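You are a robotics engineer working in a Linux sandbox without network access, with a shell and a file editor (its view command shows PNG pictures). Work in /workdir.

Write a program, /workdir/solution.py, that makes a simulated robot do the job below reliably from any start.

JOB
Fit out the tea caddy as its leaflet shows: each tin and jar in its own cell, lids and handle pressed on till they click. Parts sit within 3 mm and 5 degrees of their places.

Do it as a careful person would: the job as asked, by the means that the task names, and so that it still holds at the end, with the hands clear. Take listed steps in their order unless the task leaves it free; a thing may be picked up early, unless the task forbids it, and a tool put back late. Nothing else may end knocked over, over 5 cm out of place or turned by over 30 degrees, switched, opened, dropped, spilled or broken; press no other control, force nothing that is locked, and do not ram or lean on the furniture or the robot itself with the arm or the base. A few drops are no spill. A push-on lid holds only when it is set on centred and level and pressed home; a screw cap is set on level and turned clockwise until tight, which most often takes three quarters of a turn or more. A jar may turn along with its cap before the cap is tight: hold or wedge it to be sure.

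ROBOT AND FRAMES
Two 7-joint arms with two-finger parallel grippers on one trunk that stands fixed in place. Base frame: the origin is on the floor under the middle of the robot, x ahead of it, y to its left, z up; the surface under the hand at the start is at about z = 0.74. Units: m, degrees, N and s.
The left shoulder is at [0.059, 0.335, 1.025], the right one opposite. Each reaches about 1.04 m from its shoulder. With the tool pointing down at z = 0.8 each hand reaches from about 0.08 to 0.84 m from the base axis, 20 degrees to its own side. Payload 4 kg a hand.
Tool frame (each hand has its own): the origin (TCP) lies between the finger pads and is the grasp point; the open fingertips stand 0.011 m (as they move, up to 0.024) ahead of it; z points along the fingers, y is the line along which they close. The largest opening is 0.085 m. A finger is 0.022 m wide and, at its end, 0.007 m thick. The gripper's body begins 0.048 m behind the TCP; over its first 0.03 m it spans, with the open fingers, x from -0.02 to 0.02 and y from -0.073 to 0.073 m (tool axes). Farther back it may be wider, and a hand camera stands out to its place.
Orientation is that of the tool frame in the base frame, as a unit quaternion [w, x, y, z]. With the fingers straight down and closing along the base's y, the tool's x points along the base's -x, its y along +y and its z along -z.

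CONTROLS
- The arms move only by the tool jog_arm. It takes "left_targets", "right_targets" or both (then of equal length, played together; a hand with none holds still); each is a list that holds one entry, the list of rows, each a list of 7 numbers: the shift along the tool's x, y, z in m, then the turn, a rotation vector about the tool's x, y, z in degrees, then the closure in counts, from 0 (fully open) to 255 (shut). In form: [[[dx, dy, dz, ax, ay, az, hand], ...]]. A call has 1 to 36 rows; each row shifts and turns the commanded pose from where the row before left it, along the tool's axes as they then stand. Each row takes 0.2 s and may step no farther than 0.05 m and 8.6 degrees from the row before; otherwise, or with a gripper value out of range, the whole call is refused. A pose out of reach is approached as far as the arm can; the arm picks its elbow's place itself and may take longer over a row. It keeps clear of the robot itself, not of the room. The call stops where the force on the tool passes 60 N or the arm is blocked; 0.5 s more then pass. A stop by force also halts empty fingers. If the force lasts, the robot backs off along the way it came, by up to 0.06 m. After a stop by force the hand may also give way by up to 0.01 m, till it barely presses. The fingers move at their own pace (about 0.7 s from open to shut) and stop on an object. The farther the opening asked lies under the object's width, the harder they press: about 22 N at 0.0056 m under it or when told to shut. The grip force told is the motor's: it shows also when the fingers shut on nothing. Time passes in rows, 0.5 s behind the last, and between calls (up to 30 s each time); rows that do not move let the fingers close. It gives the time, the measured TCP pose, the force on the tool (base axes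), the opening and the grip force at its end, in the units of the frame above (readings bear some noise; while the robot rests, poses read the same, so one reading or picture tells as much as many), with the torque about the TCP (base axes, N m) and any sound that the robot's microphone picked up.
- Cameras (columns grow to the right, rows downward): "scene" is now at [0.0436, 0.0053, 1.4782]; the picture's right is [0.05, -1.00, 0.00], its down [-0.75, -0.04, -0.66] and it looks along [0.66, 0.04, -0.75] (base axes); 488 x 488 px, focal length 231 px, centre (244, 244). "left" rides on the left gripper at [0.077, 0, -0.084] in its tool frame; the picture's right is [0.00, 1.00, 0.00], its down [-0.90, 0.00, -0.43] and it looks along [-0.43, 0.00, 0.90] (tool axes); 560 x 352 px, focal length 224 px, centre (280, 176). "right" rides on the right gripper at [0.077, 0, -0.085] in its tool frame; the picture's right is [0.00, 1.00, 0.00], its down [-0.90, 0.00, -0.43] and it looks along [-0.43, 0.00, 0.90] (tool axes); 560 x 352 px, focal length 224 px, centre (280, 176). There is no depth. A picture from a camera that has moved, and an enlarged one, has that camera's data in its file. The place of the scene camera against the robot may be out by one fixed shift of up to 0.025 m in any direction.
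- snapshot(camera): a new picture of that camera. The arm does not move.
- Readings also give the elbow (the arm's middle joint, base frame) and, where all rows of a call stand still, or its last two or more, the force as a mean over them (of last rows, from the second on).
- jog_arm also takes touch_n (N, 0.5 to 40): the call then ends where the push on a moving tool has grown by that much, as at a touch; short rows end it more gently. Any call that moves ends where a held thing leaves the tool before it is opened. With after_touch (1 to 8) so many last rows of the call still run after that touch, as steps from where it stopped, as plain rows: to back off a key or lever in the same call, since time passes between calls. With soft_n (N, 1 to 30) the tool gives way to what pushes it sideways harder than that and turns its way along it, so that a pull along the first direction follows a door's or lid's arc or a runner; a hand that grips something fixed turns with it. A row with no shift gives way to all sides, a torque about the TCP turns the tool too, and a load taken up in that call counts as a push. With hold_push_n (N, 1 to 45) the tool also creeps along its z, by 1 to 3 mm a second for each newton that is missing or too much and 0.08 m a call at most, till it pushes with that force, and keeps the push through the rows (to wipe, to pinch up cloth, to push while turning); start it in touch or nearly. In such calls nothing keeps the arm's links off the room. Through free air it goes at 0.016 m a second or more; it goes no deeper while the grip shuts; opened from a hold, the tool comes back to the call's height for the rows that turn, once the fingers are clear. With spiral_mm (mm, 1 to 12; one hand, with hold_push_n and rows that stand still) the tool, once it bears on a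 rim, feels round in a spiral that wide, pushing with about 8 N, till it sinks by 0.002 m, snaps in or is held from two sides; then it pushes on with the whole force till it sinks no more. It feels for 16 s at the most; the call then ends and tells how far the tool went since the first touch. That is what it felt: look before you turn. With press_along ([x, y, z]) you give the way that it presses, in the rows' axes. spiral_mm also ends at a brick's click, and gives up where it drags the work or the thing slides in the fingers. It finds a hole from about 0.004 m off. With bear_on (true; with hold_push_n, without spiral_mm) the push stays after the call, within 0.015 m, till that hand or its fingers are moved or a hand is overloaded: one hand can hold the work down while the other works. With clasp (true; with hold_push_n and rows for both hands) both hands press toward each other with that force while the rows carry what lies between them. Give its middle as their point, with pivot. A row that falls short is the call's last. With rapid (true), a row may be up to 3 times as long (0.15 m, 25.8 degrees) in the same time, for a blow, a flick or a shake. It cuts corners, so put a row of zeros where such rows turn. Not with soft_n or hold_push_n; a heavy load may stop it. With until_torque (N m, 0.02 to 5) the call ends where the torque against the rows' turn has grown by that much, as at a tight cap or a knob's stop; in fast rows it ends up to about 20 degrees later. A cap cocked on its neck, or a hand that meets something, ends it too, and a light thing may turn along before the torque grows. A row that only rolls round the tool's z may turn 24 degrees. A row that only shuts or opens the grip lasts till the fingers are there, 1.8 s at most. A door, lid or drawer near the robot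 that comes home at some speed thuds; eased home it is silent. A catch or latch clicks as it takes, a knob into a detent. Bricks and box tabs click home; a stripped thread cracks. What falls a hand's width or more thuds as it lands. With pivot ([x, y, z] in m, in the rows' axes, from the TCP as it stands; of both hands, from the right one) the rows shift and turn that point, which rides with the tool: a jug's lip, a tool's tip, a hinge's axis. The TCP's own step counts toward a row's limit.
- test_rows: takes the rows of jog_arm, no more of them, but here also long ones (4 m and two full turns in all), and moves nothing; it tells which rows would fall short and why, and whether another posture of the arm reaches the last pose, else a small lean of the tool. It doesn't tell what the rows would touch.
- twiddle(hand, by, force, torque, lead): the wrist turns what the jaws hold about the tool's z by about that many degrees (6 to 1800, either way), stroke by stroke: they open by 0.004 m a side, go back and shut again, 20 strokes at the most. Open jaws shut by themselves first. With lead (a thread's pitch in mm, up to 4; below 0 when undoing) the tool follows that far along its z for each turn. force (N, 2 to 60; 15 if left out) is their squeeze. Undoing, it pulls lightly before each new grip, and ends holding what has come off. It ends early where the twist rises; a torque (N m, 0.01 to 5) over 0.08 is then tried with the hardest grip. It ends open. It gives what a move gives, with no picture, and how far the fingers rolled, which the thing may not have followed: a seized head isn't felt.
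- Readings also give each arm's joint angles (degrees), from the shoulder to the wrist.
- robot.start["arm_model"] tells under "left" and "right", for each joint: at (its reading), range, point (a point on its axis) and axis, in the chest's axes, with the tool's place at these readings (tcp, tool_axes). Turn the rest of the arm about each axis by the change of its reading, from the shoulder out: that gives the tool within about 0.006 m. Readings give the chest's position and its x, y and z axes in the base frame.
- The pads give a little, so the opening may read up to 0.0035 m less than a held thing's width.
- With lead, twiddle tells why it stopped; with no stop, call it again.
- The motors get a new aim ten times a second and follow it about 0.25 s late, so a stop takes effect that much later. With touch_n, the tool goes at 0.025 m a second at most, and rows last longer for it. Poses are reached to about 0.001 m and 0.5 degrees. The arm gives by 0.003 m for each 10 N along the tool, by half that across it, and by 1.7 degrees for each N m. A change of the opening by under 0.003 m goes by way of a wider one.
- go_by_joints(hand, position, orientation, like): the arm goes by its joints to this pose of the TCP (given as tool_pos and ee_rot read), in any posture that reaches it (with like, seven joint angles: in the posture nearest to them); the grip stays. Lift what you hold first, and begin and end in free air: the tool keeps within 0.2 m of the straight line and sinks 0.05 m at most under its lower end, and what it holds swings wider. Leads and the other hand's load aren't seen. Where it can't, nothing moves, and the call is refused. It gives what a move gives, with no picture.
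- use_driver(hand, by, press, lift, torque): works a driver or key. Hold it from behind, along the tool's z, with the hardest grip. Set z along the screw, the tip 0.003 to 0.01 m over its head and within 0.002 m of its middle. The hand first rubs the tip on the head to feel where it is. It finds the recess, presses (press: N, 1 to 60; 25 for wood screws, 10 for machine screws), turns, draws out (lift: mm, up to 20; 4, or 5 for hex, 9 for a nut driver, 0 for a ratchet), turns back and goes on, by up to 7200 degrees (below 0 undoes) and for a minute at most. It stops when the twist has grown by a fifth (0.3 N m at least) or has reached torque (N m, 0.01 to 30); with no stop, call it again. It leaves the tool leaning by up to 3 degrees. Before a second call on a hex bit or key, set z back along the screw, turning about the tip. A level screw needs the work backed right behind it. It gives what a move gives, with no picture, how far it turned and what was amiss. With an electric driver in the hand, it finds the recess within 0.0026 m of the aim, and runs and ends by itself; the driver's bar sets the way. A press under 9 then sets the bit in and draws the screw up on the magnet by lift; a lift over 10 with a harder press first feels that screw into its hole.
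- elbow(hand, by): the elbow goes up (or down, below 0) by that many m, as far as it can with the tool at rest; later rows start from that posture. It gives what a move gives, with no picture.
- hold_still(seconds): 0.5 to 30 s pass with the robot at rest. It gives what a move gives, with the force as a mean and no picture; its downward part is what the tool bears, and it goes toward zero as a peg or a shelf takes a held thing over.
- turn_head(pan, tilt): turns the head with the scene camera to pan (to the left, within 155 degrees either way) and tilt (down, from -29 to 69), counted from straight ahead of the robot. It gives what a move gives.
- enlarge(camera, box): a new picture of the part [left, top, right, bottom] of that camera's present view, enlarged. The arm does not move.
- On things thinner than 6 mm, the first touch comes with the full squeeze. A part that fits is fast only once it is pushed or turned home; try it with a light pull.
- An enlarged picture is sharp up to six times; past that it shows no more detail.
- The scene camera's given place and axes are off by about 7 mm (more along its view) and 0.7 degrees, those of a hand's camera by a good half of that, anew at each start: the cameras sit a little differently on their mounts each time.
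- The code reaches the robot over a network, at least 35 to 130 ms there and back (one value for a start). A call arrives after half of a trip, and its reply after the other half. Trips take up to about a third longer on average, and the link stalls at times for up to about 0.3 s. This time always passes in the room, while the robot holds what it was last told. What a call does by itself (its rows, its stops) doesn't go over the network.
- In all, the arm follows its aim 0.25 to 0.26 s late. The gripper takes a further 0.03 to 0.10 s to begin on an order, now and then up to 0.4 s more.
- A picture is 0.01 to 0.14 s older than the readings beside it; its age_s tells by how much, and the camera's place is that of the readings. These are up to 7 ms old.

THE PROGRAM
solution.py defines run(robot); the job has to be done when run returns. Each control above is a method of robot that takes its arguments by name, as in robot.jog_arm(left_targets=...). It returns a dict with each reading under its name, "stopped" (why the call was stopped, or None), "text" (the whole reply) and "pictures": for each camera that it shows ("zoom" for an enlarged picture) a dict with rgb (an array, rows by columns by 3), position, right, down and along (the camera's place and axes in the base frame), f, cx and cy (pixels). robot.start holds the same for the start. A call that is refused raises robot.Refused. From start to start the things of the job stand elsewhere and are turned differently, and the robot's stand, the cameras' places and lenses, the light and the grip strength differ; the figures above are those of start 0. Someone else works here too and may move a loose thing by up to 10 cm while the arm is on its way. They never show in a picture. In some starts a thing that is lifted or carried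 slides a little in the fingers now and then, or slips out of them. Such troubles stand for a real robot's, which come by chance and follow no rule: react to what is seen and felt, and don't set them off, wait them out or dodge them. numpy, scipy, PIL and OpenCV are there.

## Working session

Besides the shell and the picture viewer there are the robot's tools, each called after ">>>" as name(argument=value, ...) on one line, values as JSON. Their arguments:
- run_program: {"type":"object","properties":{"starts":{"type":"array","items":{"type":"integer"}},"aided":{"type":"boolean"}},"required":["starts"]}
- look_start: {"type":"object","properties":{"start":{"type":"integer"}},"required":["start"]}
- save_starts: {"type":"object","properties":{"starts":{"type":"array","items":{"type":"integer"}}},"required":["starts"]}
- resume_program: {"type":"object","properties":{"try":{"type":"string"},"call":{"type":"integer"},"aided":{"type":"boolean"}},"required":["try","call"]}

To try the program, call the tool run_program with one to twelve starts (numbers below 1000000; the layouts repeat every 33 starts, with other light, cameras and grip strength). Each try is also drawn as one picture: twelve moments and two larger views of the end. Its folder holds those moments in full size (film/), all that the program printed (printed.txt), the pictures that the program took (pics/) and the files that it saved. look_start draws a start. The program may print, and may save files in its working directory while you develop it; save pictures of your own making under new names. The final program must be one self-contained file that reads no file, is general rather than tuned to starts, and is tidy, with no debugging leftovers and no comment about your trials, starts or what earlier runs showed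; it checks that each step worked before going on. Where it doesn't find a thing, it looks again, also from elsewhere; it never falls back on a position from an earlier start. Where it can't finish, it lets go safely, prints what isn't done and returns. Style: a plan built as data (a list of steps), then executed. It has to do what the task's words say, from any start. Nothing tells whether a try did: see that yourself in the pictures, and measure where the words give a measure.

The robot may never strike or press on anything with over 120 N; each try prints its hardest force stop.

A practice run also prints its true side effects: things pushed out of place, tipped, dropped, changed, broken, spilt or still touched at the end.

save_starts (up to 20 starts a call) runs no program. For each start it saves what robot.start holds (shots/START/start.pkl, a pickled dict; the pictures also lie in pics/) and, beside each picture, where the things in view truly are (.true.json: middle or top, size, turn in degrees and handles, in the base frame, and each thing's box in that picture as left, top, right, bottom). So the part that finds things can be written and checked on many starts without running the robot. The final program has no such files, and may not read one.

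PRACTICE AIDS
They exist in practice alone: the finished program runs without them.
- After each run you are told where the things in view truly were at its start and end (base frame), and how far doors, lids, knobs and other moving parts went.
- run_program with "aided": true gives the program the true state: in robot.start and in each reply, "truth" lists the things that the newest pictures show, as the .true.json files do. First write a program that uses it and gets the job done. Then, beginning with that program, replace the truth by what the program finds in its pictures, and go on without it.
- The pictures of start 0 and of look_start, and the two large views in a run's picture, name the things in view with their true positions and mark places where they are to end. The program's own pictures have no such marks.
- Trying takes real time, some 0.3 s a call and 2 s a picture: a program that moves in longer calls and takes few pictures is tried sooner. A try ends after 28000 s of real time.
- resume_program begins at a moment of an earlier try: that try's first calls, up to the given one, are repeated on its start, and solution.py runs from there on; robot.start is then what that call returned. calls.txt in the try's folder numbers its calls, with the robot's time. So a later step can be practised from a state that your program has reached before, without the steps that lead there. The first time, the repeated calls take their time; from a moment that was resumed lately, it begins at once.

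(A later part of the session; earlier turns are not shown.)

```bash
cd /workdir && ls && wc -l src/*.py && cat src/00_head.py src/10_geometry.py src/20_things.py
```

```text
bench.py
cl.sh
dev
dl.sh
exp
fl.sh
ft.py
holds.py
judge.py
lib.py
log.txt
mk.sh
mont.py
old
pics
res.py
runs
shots
show.py
sl.sh
solution.py
src
st.sh
start0
sub.py
t1.py
t10.py
t11.py
t12.py
t13.py
t14.py
t15.py
t16.py
t17.py
t18.py
t19.py
t2.py
t20.py
t21.py
t22.py
t23.py
t24.py
t25.py
t26.py
t27.py
t28.py
t29.py
t3.py
t30.py
t31.py
t32.py
t33.py
t34.py
t35.py
t36.py
t37.py
t38.py
t39.py
t4.py
t40.py
t41.py
t5.py
t6.py
t7.py
t8.py
t9.py
tab.py
tr.py
v
    10 src/00_head.py
   169 src/10_geometry.py
   170 src/20_things.py
   330 src/30_vision.py
   232 src/40_robot.py
   454 src/50_world.py
   241 src/60_grasps.py
   141 src/65_hands.py
   207 src/70_steps.py
  1954 total
import copy
import itertools
from collections import Counter
from dataclasses import dataclass, replace
from functools import lru_cache

import cv2
import numpy as np
from numpy.linalg import inv, norm
from scipy.spatial.transform import Rotation

# ---------------------------------------------------------------- geometry
# Poses are 4 x 4 matrices in the base frame, lengths are in m and angles in degrees.

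UP = np.array([0.0, 0.0, 1.0])
FINGERS_DOWN = np.diag([1.0, -1.0, -1.0])


def pose(position=(0, 0, 0), rotation=np.eye(3)):
    matrix = np.eye(4)
    matrix[:3, :3], matrix[:3, 3] = rotation, position
    return matrix


def turn(x=0.0, y=0.0, z=0.0):
    """The rotation matrix of a rotation vector."""
    return cv2.Rodrigues(np.radians([x, y, z]))[0]


def turn_vector(rotation):
    return Rotation.from_matrix(rotation[:3, :3]).as_rotvec(degrees=True)


def upright(position, yaw=0.0):
    return pose(position, turn(z=yaw))


def shifted(frame, shift):
    return pose(frame[:3, 3] + shift, frame[:3, :3])


def apply(frame, points):
    return np.asarray(points, float) @ frame[:3, :3].T + frame[:3, 3]


def unit(vectors):
    return vectors / np.maximum(norm(vectors, axis=-1, keepdims=True), 1e-12)


def wrap(angle):
    return (angle + 180.0) % 360.0 - 180.0


def bearing(vector):
    return np.degrees(np.arctan2(vector[1], vector[0]))


def swing(start, end):
    """The rotation vector of the shortest turn from one direction to another."""
    axis = np.cross(start, end)
    return unit(axis) * np.degrees(np.arctan2(norm(axis), np.dot(start, end)))


def lean(frame):
    """How far the frame's z axis is from the vertical."""
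    return norm(swing(UP, frame[:3, 2]))


def tool_axes(heading, pitch=0.0, roll=0.0):
    """Fingers down with the camera's side toward `heading`; a pitch swings the tips to that side."""
    return turn(z=heading) @ FINGERS_DOWN @ turn(x=roll) @ turn(y=pitch)


def heading_and_swing(frame):
    tilt = swing(-UP, frame[:3, 2])
    return bearing(turn(*tilt).T @ frame[:3, 0]), tilt


def axes_along(direction):
    return turn(*swing(UP, unit(direction))) if unit(direction)[2] > -0.999 else FINGERS_DOWN


def spread(start, end, spacing, least=2):
    return np.linspace(start, end, max(least, int(norm(np.subtract(end, start)) / spacing) + 2))


def circle(count):
    angles = np.arange(count) * 2 * np.pi / count
    return np.stack([np.cos(angles), np.sin(angles), np.zeros(count)], 1)


def box_edges(low, high):
    corners = [np.where(pick, high, low) for pick in itertools.product((0, 1), repeat=3)]
    return [(a, b) for a, b in itertools.combinations(corners, 2) if np.count_nonzero(a != b) == 1]


def rectangle(half_x, half_y, z):
    corners = [np.array([x * half_x, y * half_y, z]) for x, y in ((1, 1), (-1, 1), (-1, -1), (1, -1))]
    return list(zip(corners, corners[1:] + corners[:1]))


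class Solids:
    """A set of boxes and cylinders, for hidden lines and for clearances. Sets are joined by +."""

    def __init__(self, frames=(), halves=(), rounds=(), wire=()):
        self.frames = np.reshape(frames, (-1, 4, 4))
        self.halves = np.reshape(halves, (-1, 3))
        self.rounds = np.array(rounds, bool)
        self.wire = np.reshape(wire, (-1, 3))

    @staticmethod
    def box(corner, opposite):
        low, high = np.minimum(corner, opposite), np.maximum(corner, opposite)
        wire = np.vstack([spread(a, b, 0.008) for a, b in box_edges(low, high)])
        return Solids(pose((low + high) / 2), (high - low) / 2, [False], wire)

    @staticmethod
    def rod(start, end, radius):
        start, end = np.array(start, float), np.array(end, float)
        frame, half = pose((start + end) / 2, axes_along(end - start)), norm(end - start) / 2
        ring = circle(max(6, int(radius * 700))) * radius
        wire = np.vstack([ring + UP * z for z in spread(-half, half, max(0.008, radius))])
        return Solids(frame, (radius, radius, half), [True], apply(frame, wire))

    def __add__(self, other):
        return join([self, other])

    def moved(self, frame):
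        return Solids(frame @ self.frames, self.halves, self.rounds, apply(frame, self.wire))

    def only(self, keep):
        return Solids(self.frames[keep], self.halves[keep], self.rounds[keep])

    def bounds(self):
        extent = np.einsum("nij,nj->ni", np.abs(self.frames[:, :3, :3]), self.halves)
        return self.frames[:, :3, 3] - extent, self.frames[:, :3, 3] + extent

    def local(self, points):
        return (np.asarray(points)[None] - self.frames[:, None, :3, 3]) @ self.frames[:, :3, :3]

    def distances(self, points):
        """The signed distance of each point from each solid."""
        local = self.local(points)
        out = np.abs(local) - self.halves[:, None]
        out[self.rounds, :, 0] = norm(local[self.rounds, :, :2], axis=2) - self.halves[self.rounds, :1]
        out[self.rounds, :, 1] = -1.0
        return norm(np.maximum(out, 0), axis=2) + np.minimum(out.max(2), 0)

    def gap(self, other, enough):
        """The least distance between the two sets, as far as it is under `enough`."""
        (low, high), (other_low, other_high) = self.bounds(), other.bounds()
        near = np.all((low[:, None] < other_high + enough) & (high[:, None] > other_low - enough), 2)
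        least = enough
        for solids, wire in ((self.only(near.any(1)), other.wire), (other.only(near.any(0)), self.wire)):
            if len(solids.frames):
                low, high = solids.bounds()
                close = wire[np.all((wire > low.min(0) - enough) & (wire < high.max(0) + enough), 1)]
                least = min(least, solids.distances(close).min(initial=enough))
        return least

    def hide(self, eye, points, grow=0.0):
        """Which of the points are out of the eye's sight."""
        origin = self.local([eye])
        ray = self.local(points) - origin
        ray[np.abs(ray) < 1e-9] = 1e-9
        halves = np.maximum(self.halves + grow, 1e-5)[:, None]
        middle, span = -origin / ray, halves / np.abs(ray)
        enter, leave = middle - span, middle + span
        square = (ray[..., :2] ** 2).sum(2)
        middle = -(ray * origin)[..., :2].sum(2) / square
        inside = middle ** 2 - ((origin[..., :2] ** 2).sum(2) - halves[..., 0] ** 2) / square
        span = np.sign(inside) * np.sqrt(np.abs(inside))
        enter[self.rounds, :, 0], leave[self.rounds, :, 0] = (middle - span)[self.rounds], (middle + span)[self.rounds]
        enter, leave = enter.max(2), leave.min(2)
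        return ((enter < leave) & (enter < 1) & (leave > 0)).any(0)


def join(sets):
    return Solids(*map(np.concatenate, zip(*(vars(solids).values() for solids in sets))))


# ---------------------------------------------------------------- the things

TABLE = 0.740
TRAY_FLOOR, TRAY_HALF = 0.005, (0.123, 0.146)
CADDY_FLOOR, CADDY_RIM = 0.010, 0.0418
CELL_PITCH, SOCKET_X = 0.059, 0.131
HANDLE_BAR, HANDLE_PIN = 0.135, 0.019


class Kind:
    """A shape, in a frame whose origin is the middle of its foot.

    Its edges are straight lines (start, end), level rings (centre, radius) and the outlines of
    barrels (start, end, radius). Its colour shows in the bands (height, radius) or at the spots.
    """

    def __init__(self, solids, lines=(), rings=(), barrels=(), bands=(), spots=()):
        self.solids, self.bands, self.spots = solids, bands, np.reshape(spots, (-1, 3))
        self.barrels = [(np.array(start), np.array(end), radius) for start, end, radius in barrels]
        self.height = solids.wire[:, 2].max()
        self.fixed = [self.line(a, b) for a, b in lines]
        for centre, radius in rings:
            spokes = circle(max(12, int(radius * 2000)))
            self.fixed.append(np.hstack([centre + spokes * radius, np.cross(UP, spokes)]))

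    @staticmethod
    def line(start, end):
        along = np.subtract(end, start)
        ends = spread(start, end, np.clip(norm(along) / 8, 0.003, 0.007))
        return np.hstack([(ends[1:] + ends[:-1]) / 2, np.tile(unit(along), (len(ends) - 1, 1))])

    def resting(self, rotation):
        """The frame in which it lies, turned like that, on the level with its middle over the origin."""
        middle = rotation @ UP * self.height / 2
        return pose((-middle[0], -middle[1], -(self.solids.wire @ rotation[2]).min()), rotation)

    def skin(self, eye):
        """Points at which that eye may see its colour."""
        spokes = np.array([turn(z=bearing(eye) + angle)[:, 0] for angle in range(-50, 51, 10)])
        return np.vstack([self.spots] + [UP * z + spokes * radius for z, radius in self.bands if abs(unit(eye)[2]) < 0.9])

    def edges(self, eye):
        """Points on the edges as they are for that eye, and the edges' directions there."""
        parts = list(self.fixed)
        for start, end, radius in self.barrels:
            aside = np.cross(unit(end - start), eye - start)
            if norm(aside) > 2 * radius:
                near = radius / norm(aside)
                toward = np.cross(unit(aside), unit(end - start))
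                for side in (-1, 1):
                    out = radius * (near * toward + side * np.sqrt(1 - near ** 2) * unit(aside))
                    parts.append(self.line(start + out, end + out))
        return np.hsplit(np.vstack(parts), 2)


@dataclass(eq=False)
class Thing:
    name: str
    kind: Kind
    frame: np.ndarray

    @property
    def middle(self):
        return apply(self.frame, UP * self.kind.height / 2)

    @property
    def solids(self):
        return self.kind.solids.moved(self.frame)

    @property
    def flat(self):
        return not self.kind.bands

    def turned_over(self):
        return replace(self, frame=self.frame @ pose(UP * self.kind.height, turn(x=180)))


def turned_kind(sections, rings, plain):
    """A round thing, from its sections (foot, top, radius), its rings (height, radius) and its plain heights."""
    barrels = [(UP * foot, UP * top, radius) for foot, top, radius in sections]
    bands = [(z, radius) for z in plain for foot, top, radius in sections if foot < z < top]
    return Kind(join(Solids.rod(*barrel) for barrel in barrels), (), [(UP * z, r) for z, r in rings], barrels, bands)


def walls(outer, inner, rim):
    ends = [Solids.box((side * inner[0], -outer[1], 0), (side * outer[0], outer[1], rim)) for side in (-1, 1)]
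    return join(ends + [Solids.box((-outer[0], side * inner[1], 0), (outer[0], side * outer[1], rim)) for side in (-1, 1)])


def caddy_kind():
    outer, inner, slot = (0.124, 0.06525), (0.1155, 0.0565), (0.0031, 0.0042)
    lines = rectangle(*outer, CADDY_RIM) + rectangle(*outer, 0.0025) + rectangle(*inner, CADDY_RIM)
    lines += [(a * [1, 1, 0], a) for a, _ in rectangle(*outer, CADDY_RIM)]
    for x, side, y in itertools.product((-CELL_PITCH, 0, CELL_PITCH), (-1, 1), (-1, 1)):
        lines.append([(x + side * slot[0], y * (inner[1] + depth), CADDY_RIM) for depth in (0, slot[1])])
    sockets = [((x, 0, 0.014), (x, 0, CADDY_RIM), 0.008) for x in (-SOCKET_X, SOCKET_X)]
    rings = [(top, radius) for _, top, _ in sockets for radius in (0.008, 0.0042)]
    return Kind(walls(outer, inner, CADDY_RIM) + join(Solids.rod(*s) for s in sockets), lines, rings)


def divider_kind(length, notches, open_side):
    low, high = np.array([-length / 2, -0.0024, 0.0002]), np.array([length / 2, 0.0024, 0.0398])
    lines = box_edges(low, high)
    for x, side, y in itertools.product(notches, (-0.003, 0.003), (low[1], high[1])):
        lines.append([(x + side, y, z) for z in (0.02, open_side)])
    spots = list(itertools.product(np.linspace(-0.43, 0.43, 10) * length, (low[1], high[1]), (0.008, 0.02, 0.032)))
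    return Kind(Solids.box(low, high), lines, spots=spots)


def handle_kind():
    bend = 0.025
    arc = [(SOCKET_X - bend + bend * np.sin(a), 0, HANDLE_BAR - bend + bend * np.cos(a))
           for a in np.linspace(0, np.pi / 2, 5)]
    way = [(0.05, 0, HANDLE_BAR), *arc, (SOCKET_X, 0, HANDLE_PIN + 0.004), (SOCKET_X, 0, HANDLE_PIN), (SOCKET_X, 0, 0)]
    radii = [0.004] * 6 + [0.0067, 0.0038]
    barrels = [((-0.042, 0, HANDLE_BAR), (0.042, 0, HANDLE_BAR), 0.0102)]
    for side in (-1, 1):
        points = np.multiply(way, (side, 1, 1))
        barrels += [*zip(points, points[1:], radii), ((side * 0.042, 0, HANDLE_BAR), points[0], 0.009)]
    rings = [((x, 0, HANDLE_PIN + 0.002), 0.0067) for x in (-SOCKET_X, SOCKET_X)]
    spots = [circle(8)[:, ::-1] * 0.0102 + (x, 0, HANDLE_BAR) for x in np.linspace(-0.035, 0.035, 8)]
    return Kind(join(Solids.rod(*barrel) for barrel in barrels), rings=rings, barrels=barrels, spots=spots)


def tray_kind():
    return Kind(walls(TRAY_HALF, np.subtract(TRAY_HALF, 0.007), 0.011), rectangle(*TRAY_HALF, 0.011))


def leaflet_kind():
    """A board that leans back on its stand, with its printed plan; the origin lies under its upper edge."""
    face = pose((-0.0715, 0, 0.133), turn(y=-61.7))
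    lines = rectangle(0.1505, 0.21, 0) + [np.add(side, (-0.1052, -0.1, 0)) for side in rectangle(0.0348, 0.0654, 0)]
    board = Solids.box((-0.15, -0.21, 0), (0.15, 0.21, -0.004)).moved(face)
    return Kind(board + Solids.box((-0.14, -0.21, 0), (0.07, 0.21, 0.002)), [apply(face, line) for line in lines])


CADDY, HANDLE, TRAY, LEAFLET = caddy_kind(), handle_kind(), tray_kind(), leaflet_kind()
CADDY_BOTTOM = Solids.box((-0.124, -0.065, 0), (0.124, 0.065, CADDY_FLOOR)).only([0])
TRAY_BOTTOM = Solids.box((*np.negative(TRAY_HALF), 0), (*TRAY_HALF, TRAY_FLOOR)).only([0])
SHORT_DIVIDER = divider_kind(0.120, [0], 0.04)
LONG_DIVIDER = divider_kind(0.238, [-CELL_PITCH, 0, CELL_PITCH], 0)
DIVIDERS = (LONG_DIVIDER, SHORT_DIVIDER)
TIN_BODY, TIN_PLAIN = (0, 0.0713, 0.0243), (0.01, 0.016, 0.022, 0.028, 0.034, 0.047, 0.053, 0.059)
TIN = turned_kind([TIN_BODY, (0.0713, 0.083, 0.0226)], [(0.0015, 0.0243), (0.0723, 0.0226), (0.083, 0.0207)], TIN_PLAIN)
LIDDED_TIN = turned_kind([TIN_BODY, (0.072, 0.0872, 0.0251)], [(0.0015, 0.0243), (0.072, 0.0251), (0.0872, 0.0246)], TIN_PLAIN)
JAR = turned_kind([(0, 0.054, 0.0243), (0.054, 0.0715, 0.0211)],
                  [(0.0014, 0.0243), (0.0572, 0.0211), (0.0713, 0.0208), (0.0718, 0.0136)],
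                  (0.01, 0.015, 0.02, 0.058, 0.062, 0.066))
LID = turned_kind([(0, 0.0152, 0.0251)], [(0, 0.0251), (0, 0.0223), (0.0152, 0.0246)], (0.005, 0.008, 0.011, 0.014))

# The rack holds the handle and, in slots before it, the dividers. It is given in the standing handle's frame.
RACK_TOP = 0.0175
RACK = Kind(Solids.box((-0.128, 0.027, 0), (0.128, 0.055, RACK_TOP)) + Solids.box((-0.082, 0.07, 0), (0.082, 0.2, RACK_TOP))
            + join(Solids.rod((x, 0, 0), (x, 0, 0.02), 0.01) for x in (-SOCKET_X, SOCKET_X)))
RACK_PLACES = [("handle", HANDLE, pose()), ("long divider", LONG_DIVIDER, upright((0, 0.041, 0.001)))] + [
    ("short divider", SHORT_DIVIDER, upright((x, 0.135, 0.001), 90)) for x in (-0.06, 0, 0.06)]

# The ways in which a thing may come to rest after a fall, other than those in which it is put out.
FALLEN = {TIN: [turn(y=90)], LIDDED_TIN: [turn(y=90)], JAR: [turn(y=90)], LID: [turn(x=180), turn(y=90)],
          SHORT_DIVIDER: [turn(x=90), turn()], LONG_DIVIDER: [turn(x=90), turn()], HANDLE: [turn(x=88)]}
LEANING = {SHORT_DIVIDER: [turn(x=45)], LONG_DIVIDER: [turn(x=45)]}

# The colours of the things, as shares of the trays' white.
FLAT_COLOURS = {SHORT_DIVIDER: (0.8, 0.7, 0.54), LONG_DIVIDER: (0.8, 0.7, 0.54), HANDLE: (0.43, 0.28, 0.21)}
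COLOURS = {"black tea": (TIN, (0.6, 0.23, 0.19)), "green tea": (TIN, (0.23, 0.36, 0.2)),
           "mint tea": (TIN, (0.22, 0.49, 0.51)), "lemon tea": (TIN, (0.69, 0.54, 0.14)),
           "coffee": (JAR, (0.32, 0.24, 0.18)), "cocoa": (JAR, (0.37, 0.25, 0.43)),
           "sugar": (JAR, (0.79, 0.78, 0.8)), "honey": (JAR, (0.76, 0.47, 0.18)), "lid": (LID, (0.54, 0.37, 0.12))}
```

```bash
cd /workdir && cat src/30_vision.py src/40_robot.py
```

```text
# ---------------------------------------------------------------- seeing
# Things are found by sweeping their outline over a picture and measured by fitting their edges to it.

DIRECTIONS = 8          # edge directions told apart in a sweep
WEAK_EDGE = 0.035       # relative change of colour per pixel that just counts as an edge
FINE = (0.003, 0.002, 0.001, 0.0007)                # how far edges are looked for, round by round
COARSE = (0.006, 0.004) + FINE
STANDING = (0.01, 0.01, 1e-5, 1e-3, 1e-3, 3)        # doubts about a thing that stands on a known level
UNSURE = (0.01, 0.01, 0.005, 1, 1, 3)
KNOWN, FREE = (1e-5,) * 6, (0.01, 0.01, 0.01, 10, 10, 10)


def shot_frame(shot):
    axes = np.stack([shot["right"], shot["down"], shot["along"]], 1)
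    return pose(shot["position"], Rotation.from_matrix(axes).as_matrix())


class Camera:
    """A camera on its carrier. Its true frame is the given one @ correction; `doubt` bounds that."""

    def __init__(self, name, shot, carrier, doubt):
        self.name, self.doubt, self.correction, self.white = name, doubt, pose(), np.full(3, 160.0)
        self.mount, self.focal = inv(carrier) @ shot_frame(shot), shot["f"]
        self.size = np.array(np.shape(shot["rgb"])[1::-1])

    def box_round(self, points, margin):
        """The part of the view that holds the points, given in the carrier's frame; None for all of it."""
        local = apply(inv(self.mount @ self.correction), points).reshape(-1, 3)
        scale = self.focal / np.maximum(local[:, 2:], 0.02)
        low, high = (np.clip(pick((local[:, :2] + side * margin) * scale, 0) + self.size / 2, 0, self.size)
                     for pick, side in ((np.min, -1), (np.max, 1)))
        half = self.size / 2 * max(*(high - low) / self.size, 1 / 6)
        centre = np.clip((low + high) / 2, half, self.size - half)
        return np.rint([*centre - half, *centre + half]).astype(int).tolist() if half[0] < 0.45 * self.size[0] else None


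class Picture:
    def __init__(self, shot, camera, arms):
        self.rgb = np.asarray(shot["rgb"], np.float32)
        self.given, self.camera = shot_frame(shot), camera
        self.arms = arms.only(arms.distances([shot["position"]])[:, 0] > 0.015)
        self.focal, self.centre = shot["f"], np.array([shot["cx"], shot["cy"]]) - 0.5
        self.size = np.array(self.rgb.shape[1::-1])
        self.smooth = cv2.GaussianBlur(self.rgb, (0, 0), 0.7)
        self.maps, self.heed = {}, 1.0

    @property
    def frame(self):
        return self.given @ self.camera.correction

    @property
    def eye(self):
        return self.frame[:3, 3]

    def project(self, points):
        local = apply(inv(self.frame), points)
        return local[..., :2] / np.maximum(local[..., 2:], 1e-3) * self.focal + self.centre

    def pixels_per_m(self, points):
        return self.focal / np.maximum(apply(inv(self.frame), points)[..., 2], 0.02)

    def inside(self, pixels, border=3):
        return np.all((pixels >= border) & (pixels < self.size - 1 - border), -1)

    def shows(self, points, others=Solids(), own=Solids()):
        """Which of the points, which lie on `own`, are in sight and clear of the outline of all else."""
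        seen = self.inside(self.project(points))
        for solids, grow in ((own, -0.0002), (self.arms + others, 0.0015)):
            seen[seen] = ~solids.hide(self.eye, points[seen], grow)
        return seen

    def colours(self, pixels):
        at = np.float32(pixels).reshape(len(pixels), -1, 2)
        found = cv2.remap(self.smooth, at, None, cv2.INTER_LINEAR, borderMode=cv2.BORDER_REPLICATE)
        return found.reshape(*pixels.shape[:-1], 3)

    def since(self, before):
        """A copy in which a sweep heeds only what has changed since that picture from the same place."""
        earlier = before.colours((np.indices(self.size).T - self.centre) * before.focal / self.focal + before.centre)
        nearest = np.clip(self.smooth, cv2.erode(earlier, None), cv2.dilate(earlier, None))
        change = norm(self.smooth - nearest, axis=2) / (earlier.mean(2) + 30)
        news = copy.copy(self)
        news.maps, news.heed = {}, np.clip(cv2.dilate(change, np.ones((5, 5))) / 0.06 - 1, 0, 1)
        return news

    def edge_maps(self, slack):
        """For each direction, from 0 to 255, how clear an edge lies within `slack` pixels."""
        if slack not in self.maps:
            level = cv2.GaussianBlur(self.rgb.mean(2), (0, 0), 2) + 30
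            across, down = (cv2.Sobel(self.smooth, cv2.CV_32F, *order, scale=0.25) for order in ((1, 0), (0, 1)))
            xx, yy, xy = ((a * b).mean(2) for a, b in ((across, across), (down, down), (across, down)))
            clear = self.heed * np.clip(np.sqrt(xx + yy) / level / WEAK_EDGE - 0.5, 0, 2) / 2
            normal = np.arctan2(2 * xy, xx - yy) / 2
            disc = cv2.getStructuringElement(cv2.MORPH_ELLIPSE, (2 * slack + 1,) * 2)
            maps = (np.uint8(255 * clear * np.cos(normal - k * np.pi / DIRECTIONS) ** 12) for k in range(DIRECTIONS))
            self.maps[slack] = np.stack([cv2.GaussianBlur(cv2.dilate(m, disc), (0, 0), 0.3 + slack / 2) for m in maps])
        return self.maps[slack]

    def nearest_edges(self, pixels, normals, reach):
        """How far along its normal each pixel lies from the likeliest edge within reach, or nan."""
        steps = np.arange(-np.ceil(reach) - 2, np.ceil(reach) + 2.1, 0.5)
        line = pixels[:, None] + steps[:, None] * normals[:, None]
        beside = normals[:, None, ::-1] * [1.2, -1.2]
        profile = sum(self.colours(line + k * beside) for k in (-1, 0, 1)) / 3
        change = norm(profile[:, 4:] - profile[:, :-4], axis=2) / np.sqrt(3)
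        clear = (change / ((profile[:, 4:] + profile[:, :-4]).mean(2) / 2 + 30))[:, 1:-1]
        before, here, after, steps = change[:, :-2], change[:, 1:-1], change[:, 2:], steps[3:-3]
        peaks = (here >= before) & (here > after) & (clear > WEAK_EDGE)
        worth = peaks * np.sqrt(np.minimum(clear, 0.3)) * np.exp(-1.5 * (steps / reach) ** 2)
        best = np.arange(len(pixels)), worth.argmax(1)
        fraction = (after - before)[best] / np.maximum(2 * here - before - after, 1e-6)[best] / 4
        return np.where(worth[best] > 0, steps[best[1]] + fraction, np.nan)


def matched_edges(thing, picture, reach, others):
    """The thing's edge points in sight, their normals in the picture and the pixels they are seen at."""
    frame = thing.frame
    points, tangents = thing.kind.edges(apply(inv(frame), picture.eye))
    seen = picture.shows(apply(frame, points), others, thing.solids)
    points, tangents = points[seen], tangents[seen]
    if not len(points):
        return points, np.zeros((0, 2)), np.zeros((0, 2)), np.zeros(0)
    pixels = picture.project(apply(frame, points))
    normals = unit(picture.project(apply(frame, points + 1e-4 * tangents)) - pixels)[:, ::-1] * [1, -1]
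    scale = np.median(picture.pixels_per_m(apply(frame, points)))
    offsets = picture.nearest_edges(pixels, normals, max(1.5, reach * scale))
    return points, normals, pixels + offsets[:, None] * normals, offsets


def edge_hits(thing, pictures, others):
    """For each of the thing's edge points in sight, whether it lies on an edge in the pictures."""
    hits = []
    for picture in pictures:
        offsets = matched_edges(thing, picture, 0.001, others)[3]
        hits.extend(np.abs(offsets) < 0.7 + 0.0003 * picture.pixels_per_m(thing.middle))
    return hits


def support(thing, pictures, others=Solids()):
    hits = edge_hits(thing, pictures, others)
    return sum(hits) / max(len(hits), 40)


def evidence(thing, pictures, others):
    """Hits less misses. Of two poses that both fit, this favours the one that explains more."""
    return sum(1 if hit else -1 for hit in edge_hits(thing, pictures, others))


def fit(things, pictures, doubt, reaches=FINE, others=Solids(), axes=np.eye(3), cameras=(), guides=None):
    """Moves the things, and corrects the cameras, till the edges match.

    `doubt` tells how far a thing may be off along (m) and about (degrees) the given axes.
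    `guides` tells for the first round where each picture, taken by itself, shows the thing.
    """
    owners = list(things) + list(cameras)
    doubts = np.array([doubt] * len(things) + [camera.doubt for camera in cameras], float)
    doubts[:, 3:] = np.radians(doubts[:, 3:])
    stiffness, total = 1 / doubts.ravel() ** 2, np.zeros(doubts.size)
    for reach in reaches:
        pairings = []
        for (index, thing), picture in itertools.product(enumerate(things), pictures):
            rest = others + join(other.solids for other in things if other is not thing)
            if not guides or picture in guides:
                subject = (guides[picture], picture, 0.001) if guides else (thing, picture, reach)
                points, normals, pixels, offsets = matched_edges(*subject, rest)
                found = np.isfinite(offsets)
                pairings.append((index, picture, points[found], normals[found], pixels[found]))
        guides = None
        for _ in range(4):
            matrix, vector = np.diag(stiffness), -stiffness * total
            for index, picture, points, normals, pixels in pairings:
                thing, view = things[index], picture.frame
                points = apply(thing.frame, points)
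                local = apply(inv(view), points)
                scale = picture.focal / local[:, 2]
                miss = ((pixels - picture.project(points)) * normals).sum(1)
                slope = np.column_stack([normals, -(normals * local[:, :2]).sum(1) / local[:, 2]]) * scale[:, None]
                push = slope @ view[:3, :3].T
                rows = np.zeros((len(points), len(owners), 6))
                rows[:, index] = np.hstack([push @ axes, np.cross(points - thing.middle, push) @ axes])
                for number, camera in enumerate(cameras, len(things)):
                    if camera is picture.camera:
                        rows[:, number] = -np.hstack([slope, np.cross(local, slope)])
                rows = rows.reshape(len(points), doubts.size)
                noise = 0.6 + 0.0002 * scale
                weight = 1 / noise ** 2 / (1 + (miss / np.maximum(0.4, reach * scale / 3)) ** 2) ** 2
                matrix += rows.T @ (rows * weight[:, None])
                vector += rows.T @ (weight * miss)
            change = np.linalg.solve(matrix, vector)
            total += change
            for owner, step in zip(owners, change.reshape(-1, 6)):
                if isinstance(owner, Camera):
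                    owner.correction = owner.correction @ pose(step[:3], turn(*np.degrees(step[3:])))
                else:
                    about = pose(owner.middle, axes)
                    owner.frame = about @ pose(step[:3], turn(*np.degrees(step[3:]))) @ inv(about) @ owner.frame


def sweep(sights, shifts, spacing):
    """How well edges, given as (picture, points, directions), match at each of the shifts, from 0 to 1."""
    total, count = np.zeros((2, len(shifts)))
    for picture, points, tangents in sights:
        back = inv(picture.frame)
        inside = picture.inside(picture.project(points.mean(0) + shifts), -60)
        if not inside.any():
            continue
        scale = np.median(picture.pixels_per_m(points.mean(0) + shifts[inside]))
        maps = picture.edge_maps(int(np.clip(round(0.4 * spacing * scale), 0, 8)))
        moves = np.float32(shifts[inside] @ back[:3, :3].T).T[:, None]
        place, along = (np.float32(local).T[:, :, None] for local in (apply(back, points), tangents @ back[:3, :3].T))
        depth = np.maximum(moves[2] + place[2], 1e-3)
        x, y = (moves[0] + place[0]) / depth, (moves[1] + place[1]) / depth
        normal = np.arctan2(along[0] - x * along[2], y * along[2] - along[1])
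        column, row = (np.rint(v * picture.focal + c).astype(int) for v, c in zip((x, y), picture.centre.tolist()))
        seen = (column >= 0) & (column < picture.size[0]) & (row >= 0) & (row < picture.size[1])
        direction = np.rint(normal * (DIRECTIONS / np.pi)).astype(int) % DIRECTIONS
        total[inside] += (maps[direction, row * seen, column * seen] * seen).sum(0) / 255
        count[inside] += seen.sum(0)
    return total / np.maximum(count, 0.8 * max((len(points) for _, points, _ in sights), default=1))


def sights_of(thing, pictures, others=None):
    """The thing's edges in each picture. Without `others`, only the thing itself hides any."""
    sights = []
    for picture in pictures:
        eye = apply(inv(thing.frame), picture.eye)
        points, tangents = thing.kind.edges(eye)
        seen = np.flatnonzero(~thing.kind.solids.hide(eye, points, -0.0002))
        if others is not None:
            seen = seen[picture.shows(apply(thing.frame, points[seen]), others)]
        seen = seen[::len(seen) // 120 + 1]
        if len(seen) > 5:
            sights.append((picture, apply(thing.frame, points[seen]), tangents[seen] @ thing.frame[:3, :3].T))
    return sights


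def grid(low, high, spacing):
    steps = [np.arange(a, b + 1e-9, spacing) for a, b in zip(low, high)]
    return np.stack(np.meshgrid(*steps, indexing="ij"), -1).reshape(-1, len(steps))


def matches(kind, pictures, low, high, floor, yaws, spacing, stance=pose()):
    """The frames, between two corners and in that stance on the floor, where the kind's edges match; the best first."""
    block = grid((-15.5, -15.5, 0), (15.5, 15.5, 0), 1) * spacing
    first, last = np.add(low[:2], 15 * spacing), np.add(high[:2], 16 * spacing)
    places, scores = [], []
    for centre in grid((*first, floor), (*last, floor), 32 * spacing):
        near = [picture for picture in pictures if picture.inside(picture.project(centre + block[::11])).any()]
        places.append(centre + block)
        scores.append([sweep(sights_of(Thing("", kind, upright(centre, yaw) @ stance), near), block, spacing) for yaw in yaws])
    places, scores = np.vstack(places), np.hstack(scores)
    yaw_at, score = np.asarray(yaws)[scores.argmax(0)], scores.max(0)
    places, yaw_at, score = (values[score > 0.25] for values in (places, yaw_at, score))
    while score.any():
        best = score.argmax()
        yield upright(places[best], yaw_at[best]) @ stance
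        score[norm(places - places[best], axis=1) < 0.015] = 0


def nudge(thing, pictures, moves, spacing, others=Solids()):
    """Gives the thing that one of the moves, each a shift after a turn about its middle, that matches best."""
    shifts, turns = moves
    start, middle, best = thing.frame, thing.middle, -1.0
    sights = sights_of(thing, pictures, others)
    for rotation in turns:
        turned = [(picture, (points - middle) @ rotation.T + middle, tangents @ rotation.T) for picture, points, tangents in sights]
        score = sweep(turned, shifts, spacing) - 0.5 * norm(shifts, axis=1) - 0.001 * norm(turn_vector(rotation))
        if score.max() > best:
            best = score.max()
            thing.frame = pose(middle + shifts[score.argmax()], rotation) @ pose(-middle) @ start


def rock(thing, pictures, height, others):
    """Swings the thing about the line along it at that height, to where it matches best."""
    def worth(angle):
        return sweep(sights_of(swung[angle], pictures, others), slides(0.002, 0.002)[0], 0.002).max() - 0.003 * abs(angle)

    swung = {angle: replace(thing, frame=thing.frame @ pose(UP * height, turn(x=angle)) @ pose(-UP * height)) for angle in range(-18, 19)}
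    thing.frame = swung[max(swung, key=worth)].frame


def slides(reach, spacing, yaws=(0,)):
    """Moves on the level, for a nudge."""
    return grid((-reach, -reach, 0), (reach, reach, 0), spacing), [turn(z=yaw) for yaw in yaws]


def fit_freely(thing, pictures, others):
    """Fits a thing that may lie on or lean against something, from coarse to fine."""
    for spacing, angle in ((0.005, 9), (0.005, 9), (0.003, 5), (0.002, 3)):
        turns = [turn(*vector) for vector in grid((-angle,) * 3, (angle,) * 3, angle)]
        nudge(thing, pictures, (grid((-3,) * 3, (3,) * 3, 1) * spacing, turns), spacing, others)
    fit([thing], pictures, FREE, COARSE, others)


def calibrate(camera, thing, pictures, doubt):
    """Corrects the camera so that all its pictures agree on the thing. Gives their support."""
    guides = {}
    for picture in pictures:
        ray, supports = unit(thing.middle - picture.eye) * camera.doubt[2], {}
        for depth in (0, -0.7, 0.7, -1.4, 1.4):
            guess = replace(thing, frame=shifted(thing.frame, ray * depth))
            nudge(guess, [picture], slides(0.045, 0.005, range(-6, 7, 2)), 0.005)
            fit([guess], [picture], UNSURE, COARSE)
            supports[guess] = support(guess, [picture])
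            if not 0 < supports[guess] < 0.9:
                break
        if max(supports.values()) > max(0.7, support(thing, [picture]) - 0.1):
            guides[picture] = max(supports, key=supports.get)
    fit([thing], pictures, doubt, (0.1,) + FINE, cameras=[camera], guides=guides)
    return support(thing, pictures)


def side_colours(thing, pictures, others):
    """The colours, as shares of white, on those sides of the thing that face the cameras."""
    found = [np.zeros((0, 3))]
    for picture in pictures:
        points = apply(thing.frame, thing.kind.skin(apply(inv(thing.frame), picture.eye)))
        points = points[picture.shows(points, others, thing.solids)]
        if len(points):
            found.append(picture.colours(picture.project(points)) / picture.camera.white)
    return np.vstack(found)


def colour_miss(seen, colour):
    """How far the bulk of the colours seen is from that one. Brightness counts less than hue."""
    if len(seen) < 8:
        return 0.1
    brighter = np.log((norm(seen, axis=1) + 0.02) / (norm(colour) + 0.02))
    return np.percentile(np.hypot(norm(unit(seen + 0.02) - unit(np.add(colour, 0.02)), axis=1), 0.12 * brighter), 35)


# ---------------------------------------------------------------- the robot

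UPPER_ARM, FOREARM, WRIST = 0.4208, 0.3144, 0.3095
FULL_OPENING = 0.085
ROWS_PER_CALL = 36
SLACK = 4               # degrees by which a planned pose may be corrected past the limits it was planned in


class Trouble(Exception):
    """A step did not go as planned and has to be tried afresh."""


def finger_tip(opening):
    """How far the fingertips stand ahead of the TCP."""
    return np.sqrt(0.057 ** 2 - (opening / 2 - 0.0055) ** 2) - 0.0324


@lru_cache(maxsize=None)
def gripper(opening):
    """The hand with its camera and wrist, in the tool frame."""
    half, tip = opening / 2, finger_tip(opening)

    def link(start, end, half_width, radius):
        along = np.subtract(end, start)
        solid = Solids.box((-half_width, -radius, -radius / 2), (half_width, radius, norm(along) + radius / 2))
        return solid.moved(pose((0, *start), turn(x=-np.degrees(np.arctan2(*along)))))

    knuckle = (0.057 + 0.13 * half, -0.055 - 0.63 * half)
    finger = (Solids.box((-0.011, half, tip), (0.011, half + 0.007, tip - 0.0375))
              + Solids.box((-0.0075, half + 0.007, tip - 0.004), (0.0075, half + 0.014, tip - 0.04))
              + Solids.box((-0.0135, half + 0.004, tip - 0.037), (0.0135, half + 0.03, tip - 0.053))
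              + link((half + 0.026, tip - 0.046), knuckle, 0.016, 0.007)
              + link(knuckle, (0.031, -0.085), 0.012, 0.007)
              + link((half + 0.007, tip - 0.04), (0.013, -0.077), 0.0195, 0.005))
    return (finger + finger.moved(upright((0, 0, 0), 180))
            + Solids.box((-0.02, -0.022, -0.048), (0.02, 0.022, -0.078))
            + Solids.box((-0.03, -0.042, -0.074), (0.03, 0.042, -0.098))
            + Solids.box((-0.058, -0.019, -0.078), (-0.03, 0.019, -0.116))
            + Solids.box((0.061, -0.013, -0.087), (0.097, 0.013, -0.11))
            + Solids.box((0.035, -0.045, -0.134), (0.082, 0.045, -0.163))
            + Solids.rod((0, 0, -0.09), (0, 0, -0.15), 0.038)
            + Solids.rod((0, 0, -0.15), (0, 0, -WRIST - 0.045), 0.046))


class Arm:
    def __init__(self, rig, side):
        self.rig, self.side = rig, side
        self.sign = 1 if side == "left" else -1
        self.shoulder = np.add(rig.readings["chest position"], rig.readings["arm_model"][side]["point"][1])
        self.aim, self.closure = self.pose, 0
        self.camera = Camera(side, rig.readings["pictures"][side], self.pose, (0.005,) * 3 + (0.5,) * 3)
        self.held, self.hold, self.way_out = None, None, []
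        self.rest = pose((0.36, 0.48 * self.sign, 1.07), tool_axes(60 * self.sign))

    def read(self, name):
        return self.rig.readings[f"{self.side}_{name}"]

    @property
    def other(self):
        return self.rig.left if self is self.rig.right else self.rig.right

    @property
    def pose(self):
        return pose(self.read("tool_pos"), Rotation.from_quat(np.roll(self.read("ee_rot"), -1)).as_matrix())

    @property
    def solids(self):
        wrist, elbow = apply(self.pose, -WRIST * UP), self.read("elbow")
        return (gripper(round(float(self.read("grip_width")), 3)).moved(self.pose)
                + Solids.rod(self.shoulder, elbow, 0.055) + Solids.rod(elbow, wrist, 0.055))

    @property
    def empty(self):
        return self.read("grip_width") < 0.6 * self.hold.width

    def hand(self):
        """The gripper as it stands, with its load, in the tool frame."""
        fingers = gripper(round(float(self.read("grip_width")), 3))
        return fingers + self.held.kind.solids.moved(self.hold.frame) if self.held else fingers

    def joints(self, frame):
        """The joint angles for a pose with the elbow straight up, signed as for the right arm."""
        wrist = apply(frame, -WRIST * UP) - self.shoulder
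        span = np.clip(norm(wrist), UPPER_ARM - FOREARM + 1e-6, UPPER_ARM + FOREARM - 1e-6)
        rise = np.degrees(np.arcsin(unit(wrist)[2]))
        at_shoulder, at_wrist = (np.degrees(np.arccos((span ** 2 + a ** 2 - b ** 2) / (2 * span * a)))
                                 for a, b in ((UPPER_ARM, FOREARM), (FOREARM, UPPER_ARM)))
        forearm = turn(z=bearing(wrist)) @ turn(y=90 - rise + at_wrist)
        hand = forearm.T @ frame[:3, :3]
        roll, bend = -bearing(hand[:, 2]), np.degrees(np.arccos(np.clip(hand[2, 2], -1, 1)))
        return np.array([bearing(wrist), 90 - rise - at_shoulder, 0, at_shoulder + at_wrist, roll, bend, bearing(hand[2])])

    def reaches(self, frame, slack=0):
        azimuth, _, _, elbow, roll, bend, twist = self.joints(frame)
        return min(54 - abs(elbow - 76), 95 - abs(roll), 44 - abs(bend - 64), 145 - abs(twist),
                   55 - abs(azimuth * self.sign + 15)) > -slack

    def strain(self, frame):
        """A cost that grows toward the limits of reach."""
        _, _, _, elbow, roll, bend, twist = self.joints(frame)
        return (twist / 135) ** 4 + (roll / 90) ** 4 + ((bend - 64) / 42) ** 8 + ((elbow - 76) / 52) ** 8

    def drawn_in(self, frame, pull=0.0):
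        """The pose drawn toward the shoulder by that much, or by the nearest length that leaves it in reach."""
        inward = unit((self.shoulder - frame[:3, 3]) * [1, 1, 0])
        frames = [shifted(frame, inward * (pull + more / 100)) for more in sorted(range(-20, 31), key=abs)]
        return next(filter(self.reaches, frames), frames[0])

    def eye(self, frame):
        return apply(frame, self.camera.mount[:3, 3])

    def viewpoint(self, target, twist, pitch, distance):
        """A pose from which the camera looks at the target."""
        axes = tool_axes(bearing(target - self.shoulder) + twist, pitch)
        return self.drawn_in(pose(target - axes @ apply(self.camera.mount, UP * distance), axes))

    def way_to(self, goal, step, start=None):
        """Poses on the straight way from the present aim to the goal, turning the way the wrist allows."""
        start = self.aim if start is None else start
        (heading, tilt), (end_heading, end_tilt) = heading_and_swing(start), heading_and_swing(goal)
        sweep = wrap(end_heading - heading)
        here, there = self.joints(start), self.joints(goal)
        twist = -self.sign * self.read("joint angles")[6]
        winding = (there[0] + there[6]) - (here[0] + twist + wrap(here[6] - twist))
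        sweep += 360 * np.round((winding - sweep) / 360)
        count = max(norm(goal[:3, 3] - start[:3, 3]) / step, (abs(sweep) + norm(end_tilt - tilt)) / 8)
        return [pose(start[:3, 3] + share * (goal - start)[:3, 3],
                     turn(*(tilt + share * (end_tilt - tilt))) @ tool_axes(heading + share * sweep))
                for share in np.linspace(0, 1, int(count) + 2)]

    def targets(self, way):
        steps = (inv(a) @ b for a, b in zip(way, way[1:]))
        rows = [[*step[:3, 3].tolist(), *turn_vector(step).tolist(), self.closure] for step in steps]
        return {f"{self.side}_targets": [rows]}

    def follow(self, way, **options):
        """Goes along the poses. Tells whether a touch ended the way, and keeps track of the commanded pose."""
        for first in range(0, len(way) - 1, ROWS_PER_CALL):
            part = way[first:first + ROWS_PER_CALL + 1]
            reply = self.rig.call("jog_arm", **self.targets(part), **options)
            stop, self.aim = reply["stopped"] or "", self.pose
            if self.held and self.empty:
                raise Trouble(f"the {self.held.name} slipped out of the hand")
            if any("out of reach" in key for key in reply):
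                raise Trouble(f"the {self.side} arm fell short")
            if "touch_n" in options and "row's line" in stop:
                start, along = part[0][:3, 3], unit((part[-1] - part[0])[:3, 3])
                self.aim = pose(start + along * ((self.pose[:3, 3] - start) @ along), part[-1][:3, :3])
                return True
            if stop:
                raise Trouble(f"the {self.side} arm was stopped: {stop}")
            if "hold_push_n" not in options:
                self.aim = part[-1]
        return False

    def move(self, goal, step=0.04):
        """A move through free air. What is left of the way shows how far the tracked aim is off."""
        self.follow(self.way_to(goal, step))
        self.aim = pose(goal[:3, 3] + 0.4 * (self.pose - goal)[:3, 3],
                        turn(*0.4 * turn_vector(self.pose @ inv(goal))) @ goal[:3, :3])

    def leave(self):
        """Goes what is left of the way out, which is noted wherever the hand goes in among things."""
        while self.way_out:
            self.move(self.way_out[0], 0.008)
            self.way_out.pop(0)

    def feel(self, goal, force, step=0.004):
        return self.follow(self.way_to(goal, step), touch_n=force)

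    def lower(self, height, force):
        return self.feel(shifted(self.aim, UP * (height - self.aim[2, 3])), force, 0.002)

    def cross(self, goal):
        """A move of any length, by the joints where rows would run into a joint's limit."""
        way = self.way_to(goal, 0.045)
        rows = self.targets(way[:-1:len(way) // ROWS_PER_CALL + 1] + [goal])
        if len(way) > 5 and any("fall short" in key for key in self.rig.call("test_rows", **rows)):
            like = self.joints(goal) * np.where(np.arange(7) % 2, 1, -self.sign)
            self.rig.call("go_by_joints", hand=self.side, position=goal[:3, 3].tolist(), like=like.tolist(),
                          orientation=np.roll(Rotation.from_matrix(goal[:3, :3]).as_quat(), 1).tolist())
            self.aim = self.pose
        if not np.allclose(goal, self.aim, atol=0.002):
            self.move(goal, 0.045)

    def rummage(self, radius):
        """Bears down lightly and circles outward, so that the held thing drops into its opening."""
        spiral = [turn(z=51 * k) @ (radius * (0.3 + 0.7 * k / 23), 0, 0) for k in range(24)]
        way = [self.aim] + [shifted(self.aim, shift) for shift in spiral] + [self.aim]
        self.follow(way, hold_push_n=2, press_along=(-self.aim[2, :3]).tolist())

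    def grip(self, opening):
        self.closure = int(np.interp(opening, [0, 0.0185, 0.049, 0.0686, FULL_OPENING], [255, 200, 110, 50, 0]))
        self.follow([self.aim, self.aim])


class Rig:
    """The robot with its latest readings."""

    def __init__(self, robot):
        self.robot, self.readings, self.sounds = robot, dict(robot.start), []
        self.arms = self.left, self.right = Arm(self, "left"), Arm(self, "right")
        self.head = Camera("scene", self.readings["pictures"]["scene"], pose(), (0.02,) * 3 + (0.8,) * 3)

    def call(self, control, **arguments):
        try:
            reply = getattr(self.robot, control)(**arguments)
        except self.robot.Refused as refusal:
            raise Trouble(f"{control} was refused: {refusal}")
        self.readings.update(reply)
        if reply.get("heard"):
            self.sounds.append(str(reply["heard"]))
        for arm in self.arms:
            if arm.held:
                arm.held.frame = arm.pose @ arm.hold.frame
        return reply

    def turn_head(self, pan, tilt):
        self.call("turn_head", pan=pan, tilt=tilt)
        self.head.mount = shot_frame(self.call("snapshot", camera="scene")["pictures"]["scene"])

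    def clicks(self):
        return sum(sound.count("snap") + sound.count("click") for sound in self.sounds)

    def look(self, arm, points, margin=0.01):
        """A picture by that arm's camera, or by the head's, enlarged to the points."""
        camera, carrier = (arm.camera, arm.pose) if arm else (self.head, pose())
        box = camera.box_round(apply(inv(carrier), points), margin)
        reply = self.call("enlarge", camera=camera.name, box=box) if box else self.call("snapshot", camera=camera.name)
        return Picture(*reply["pictures"].values(), camera, join(arm.solids for arm in self.arms))
```

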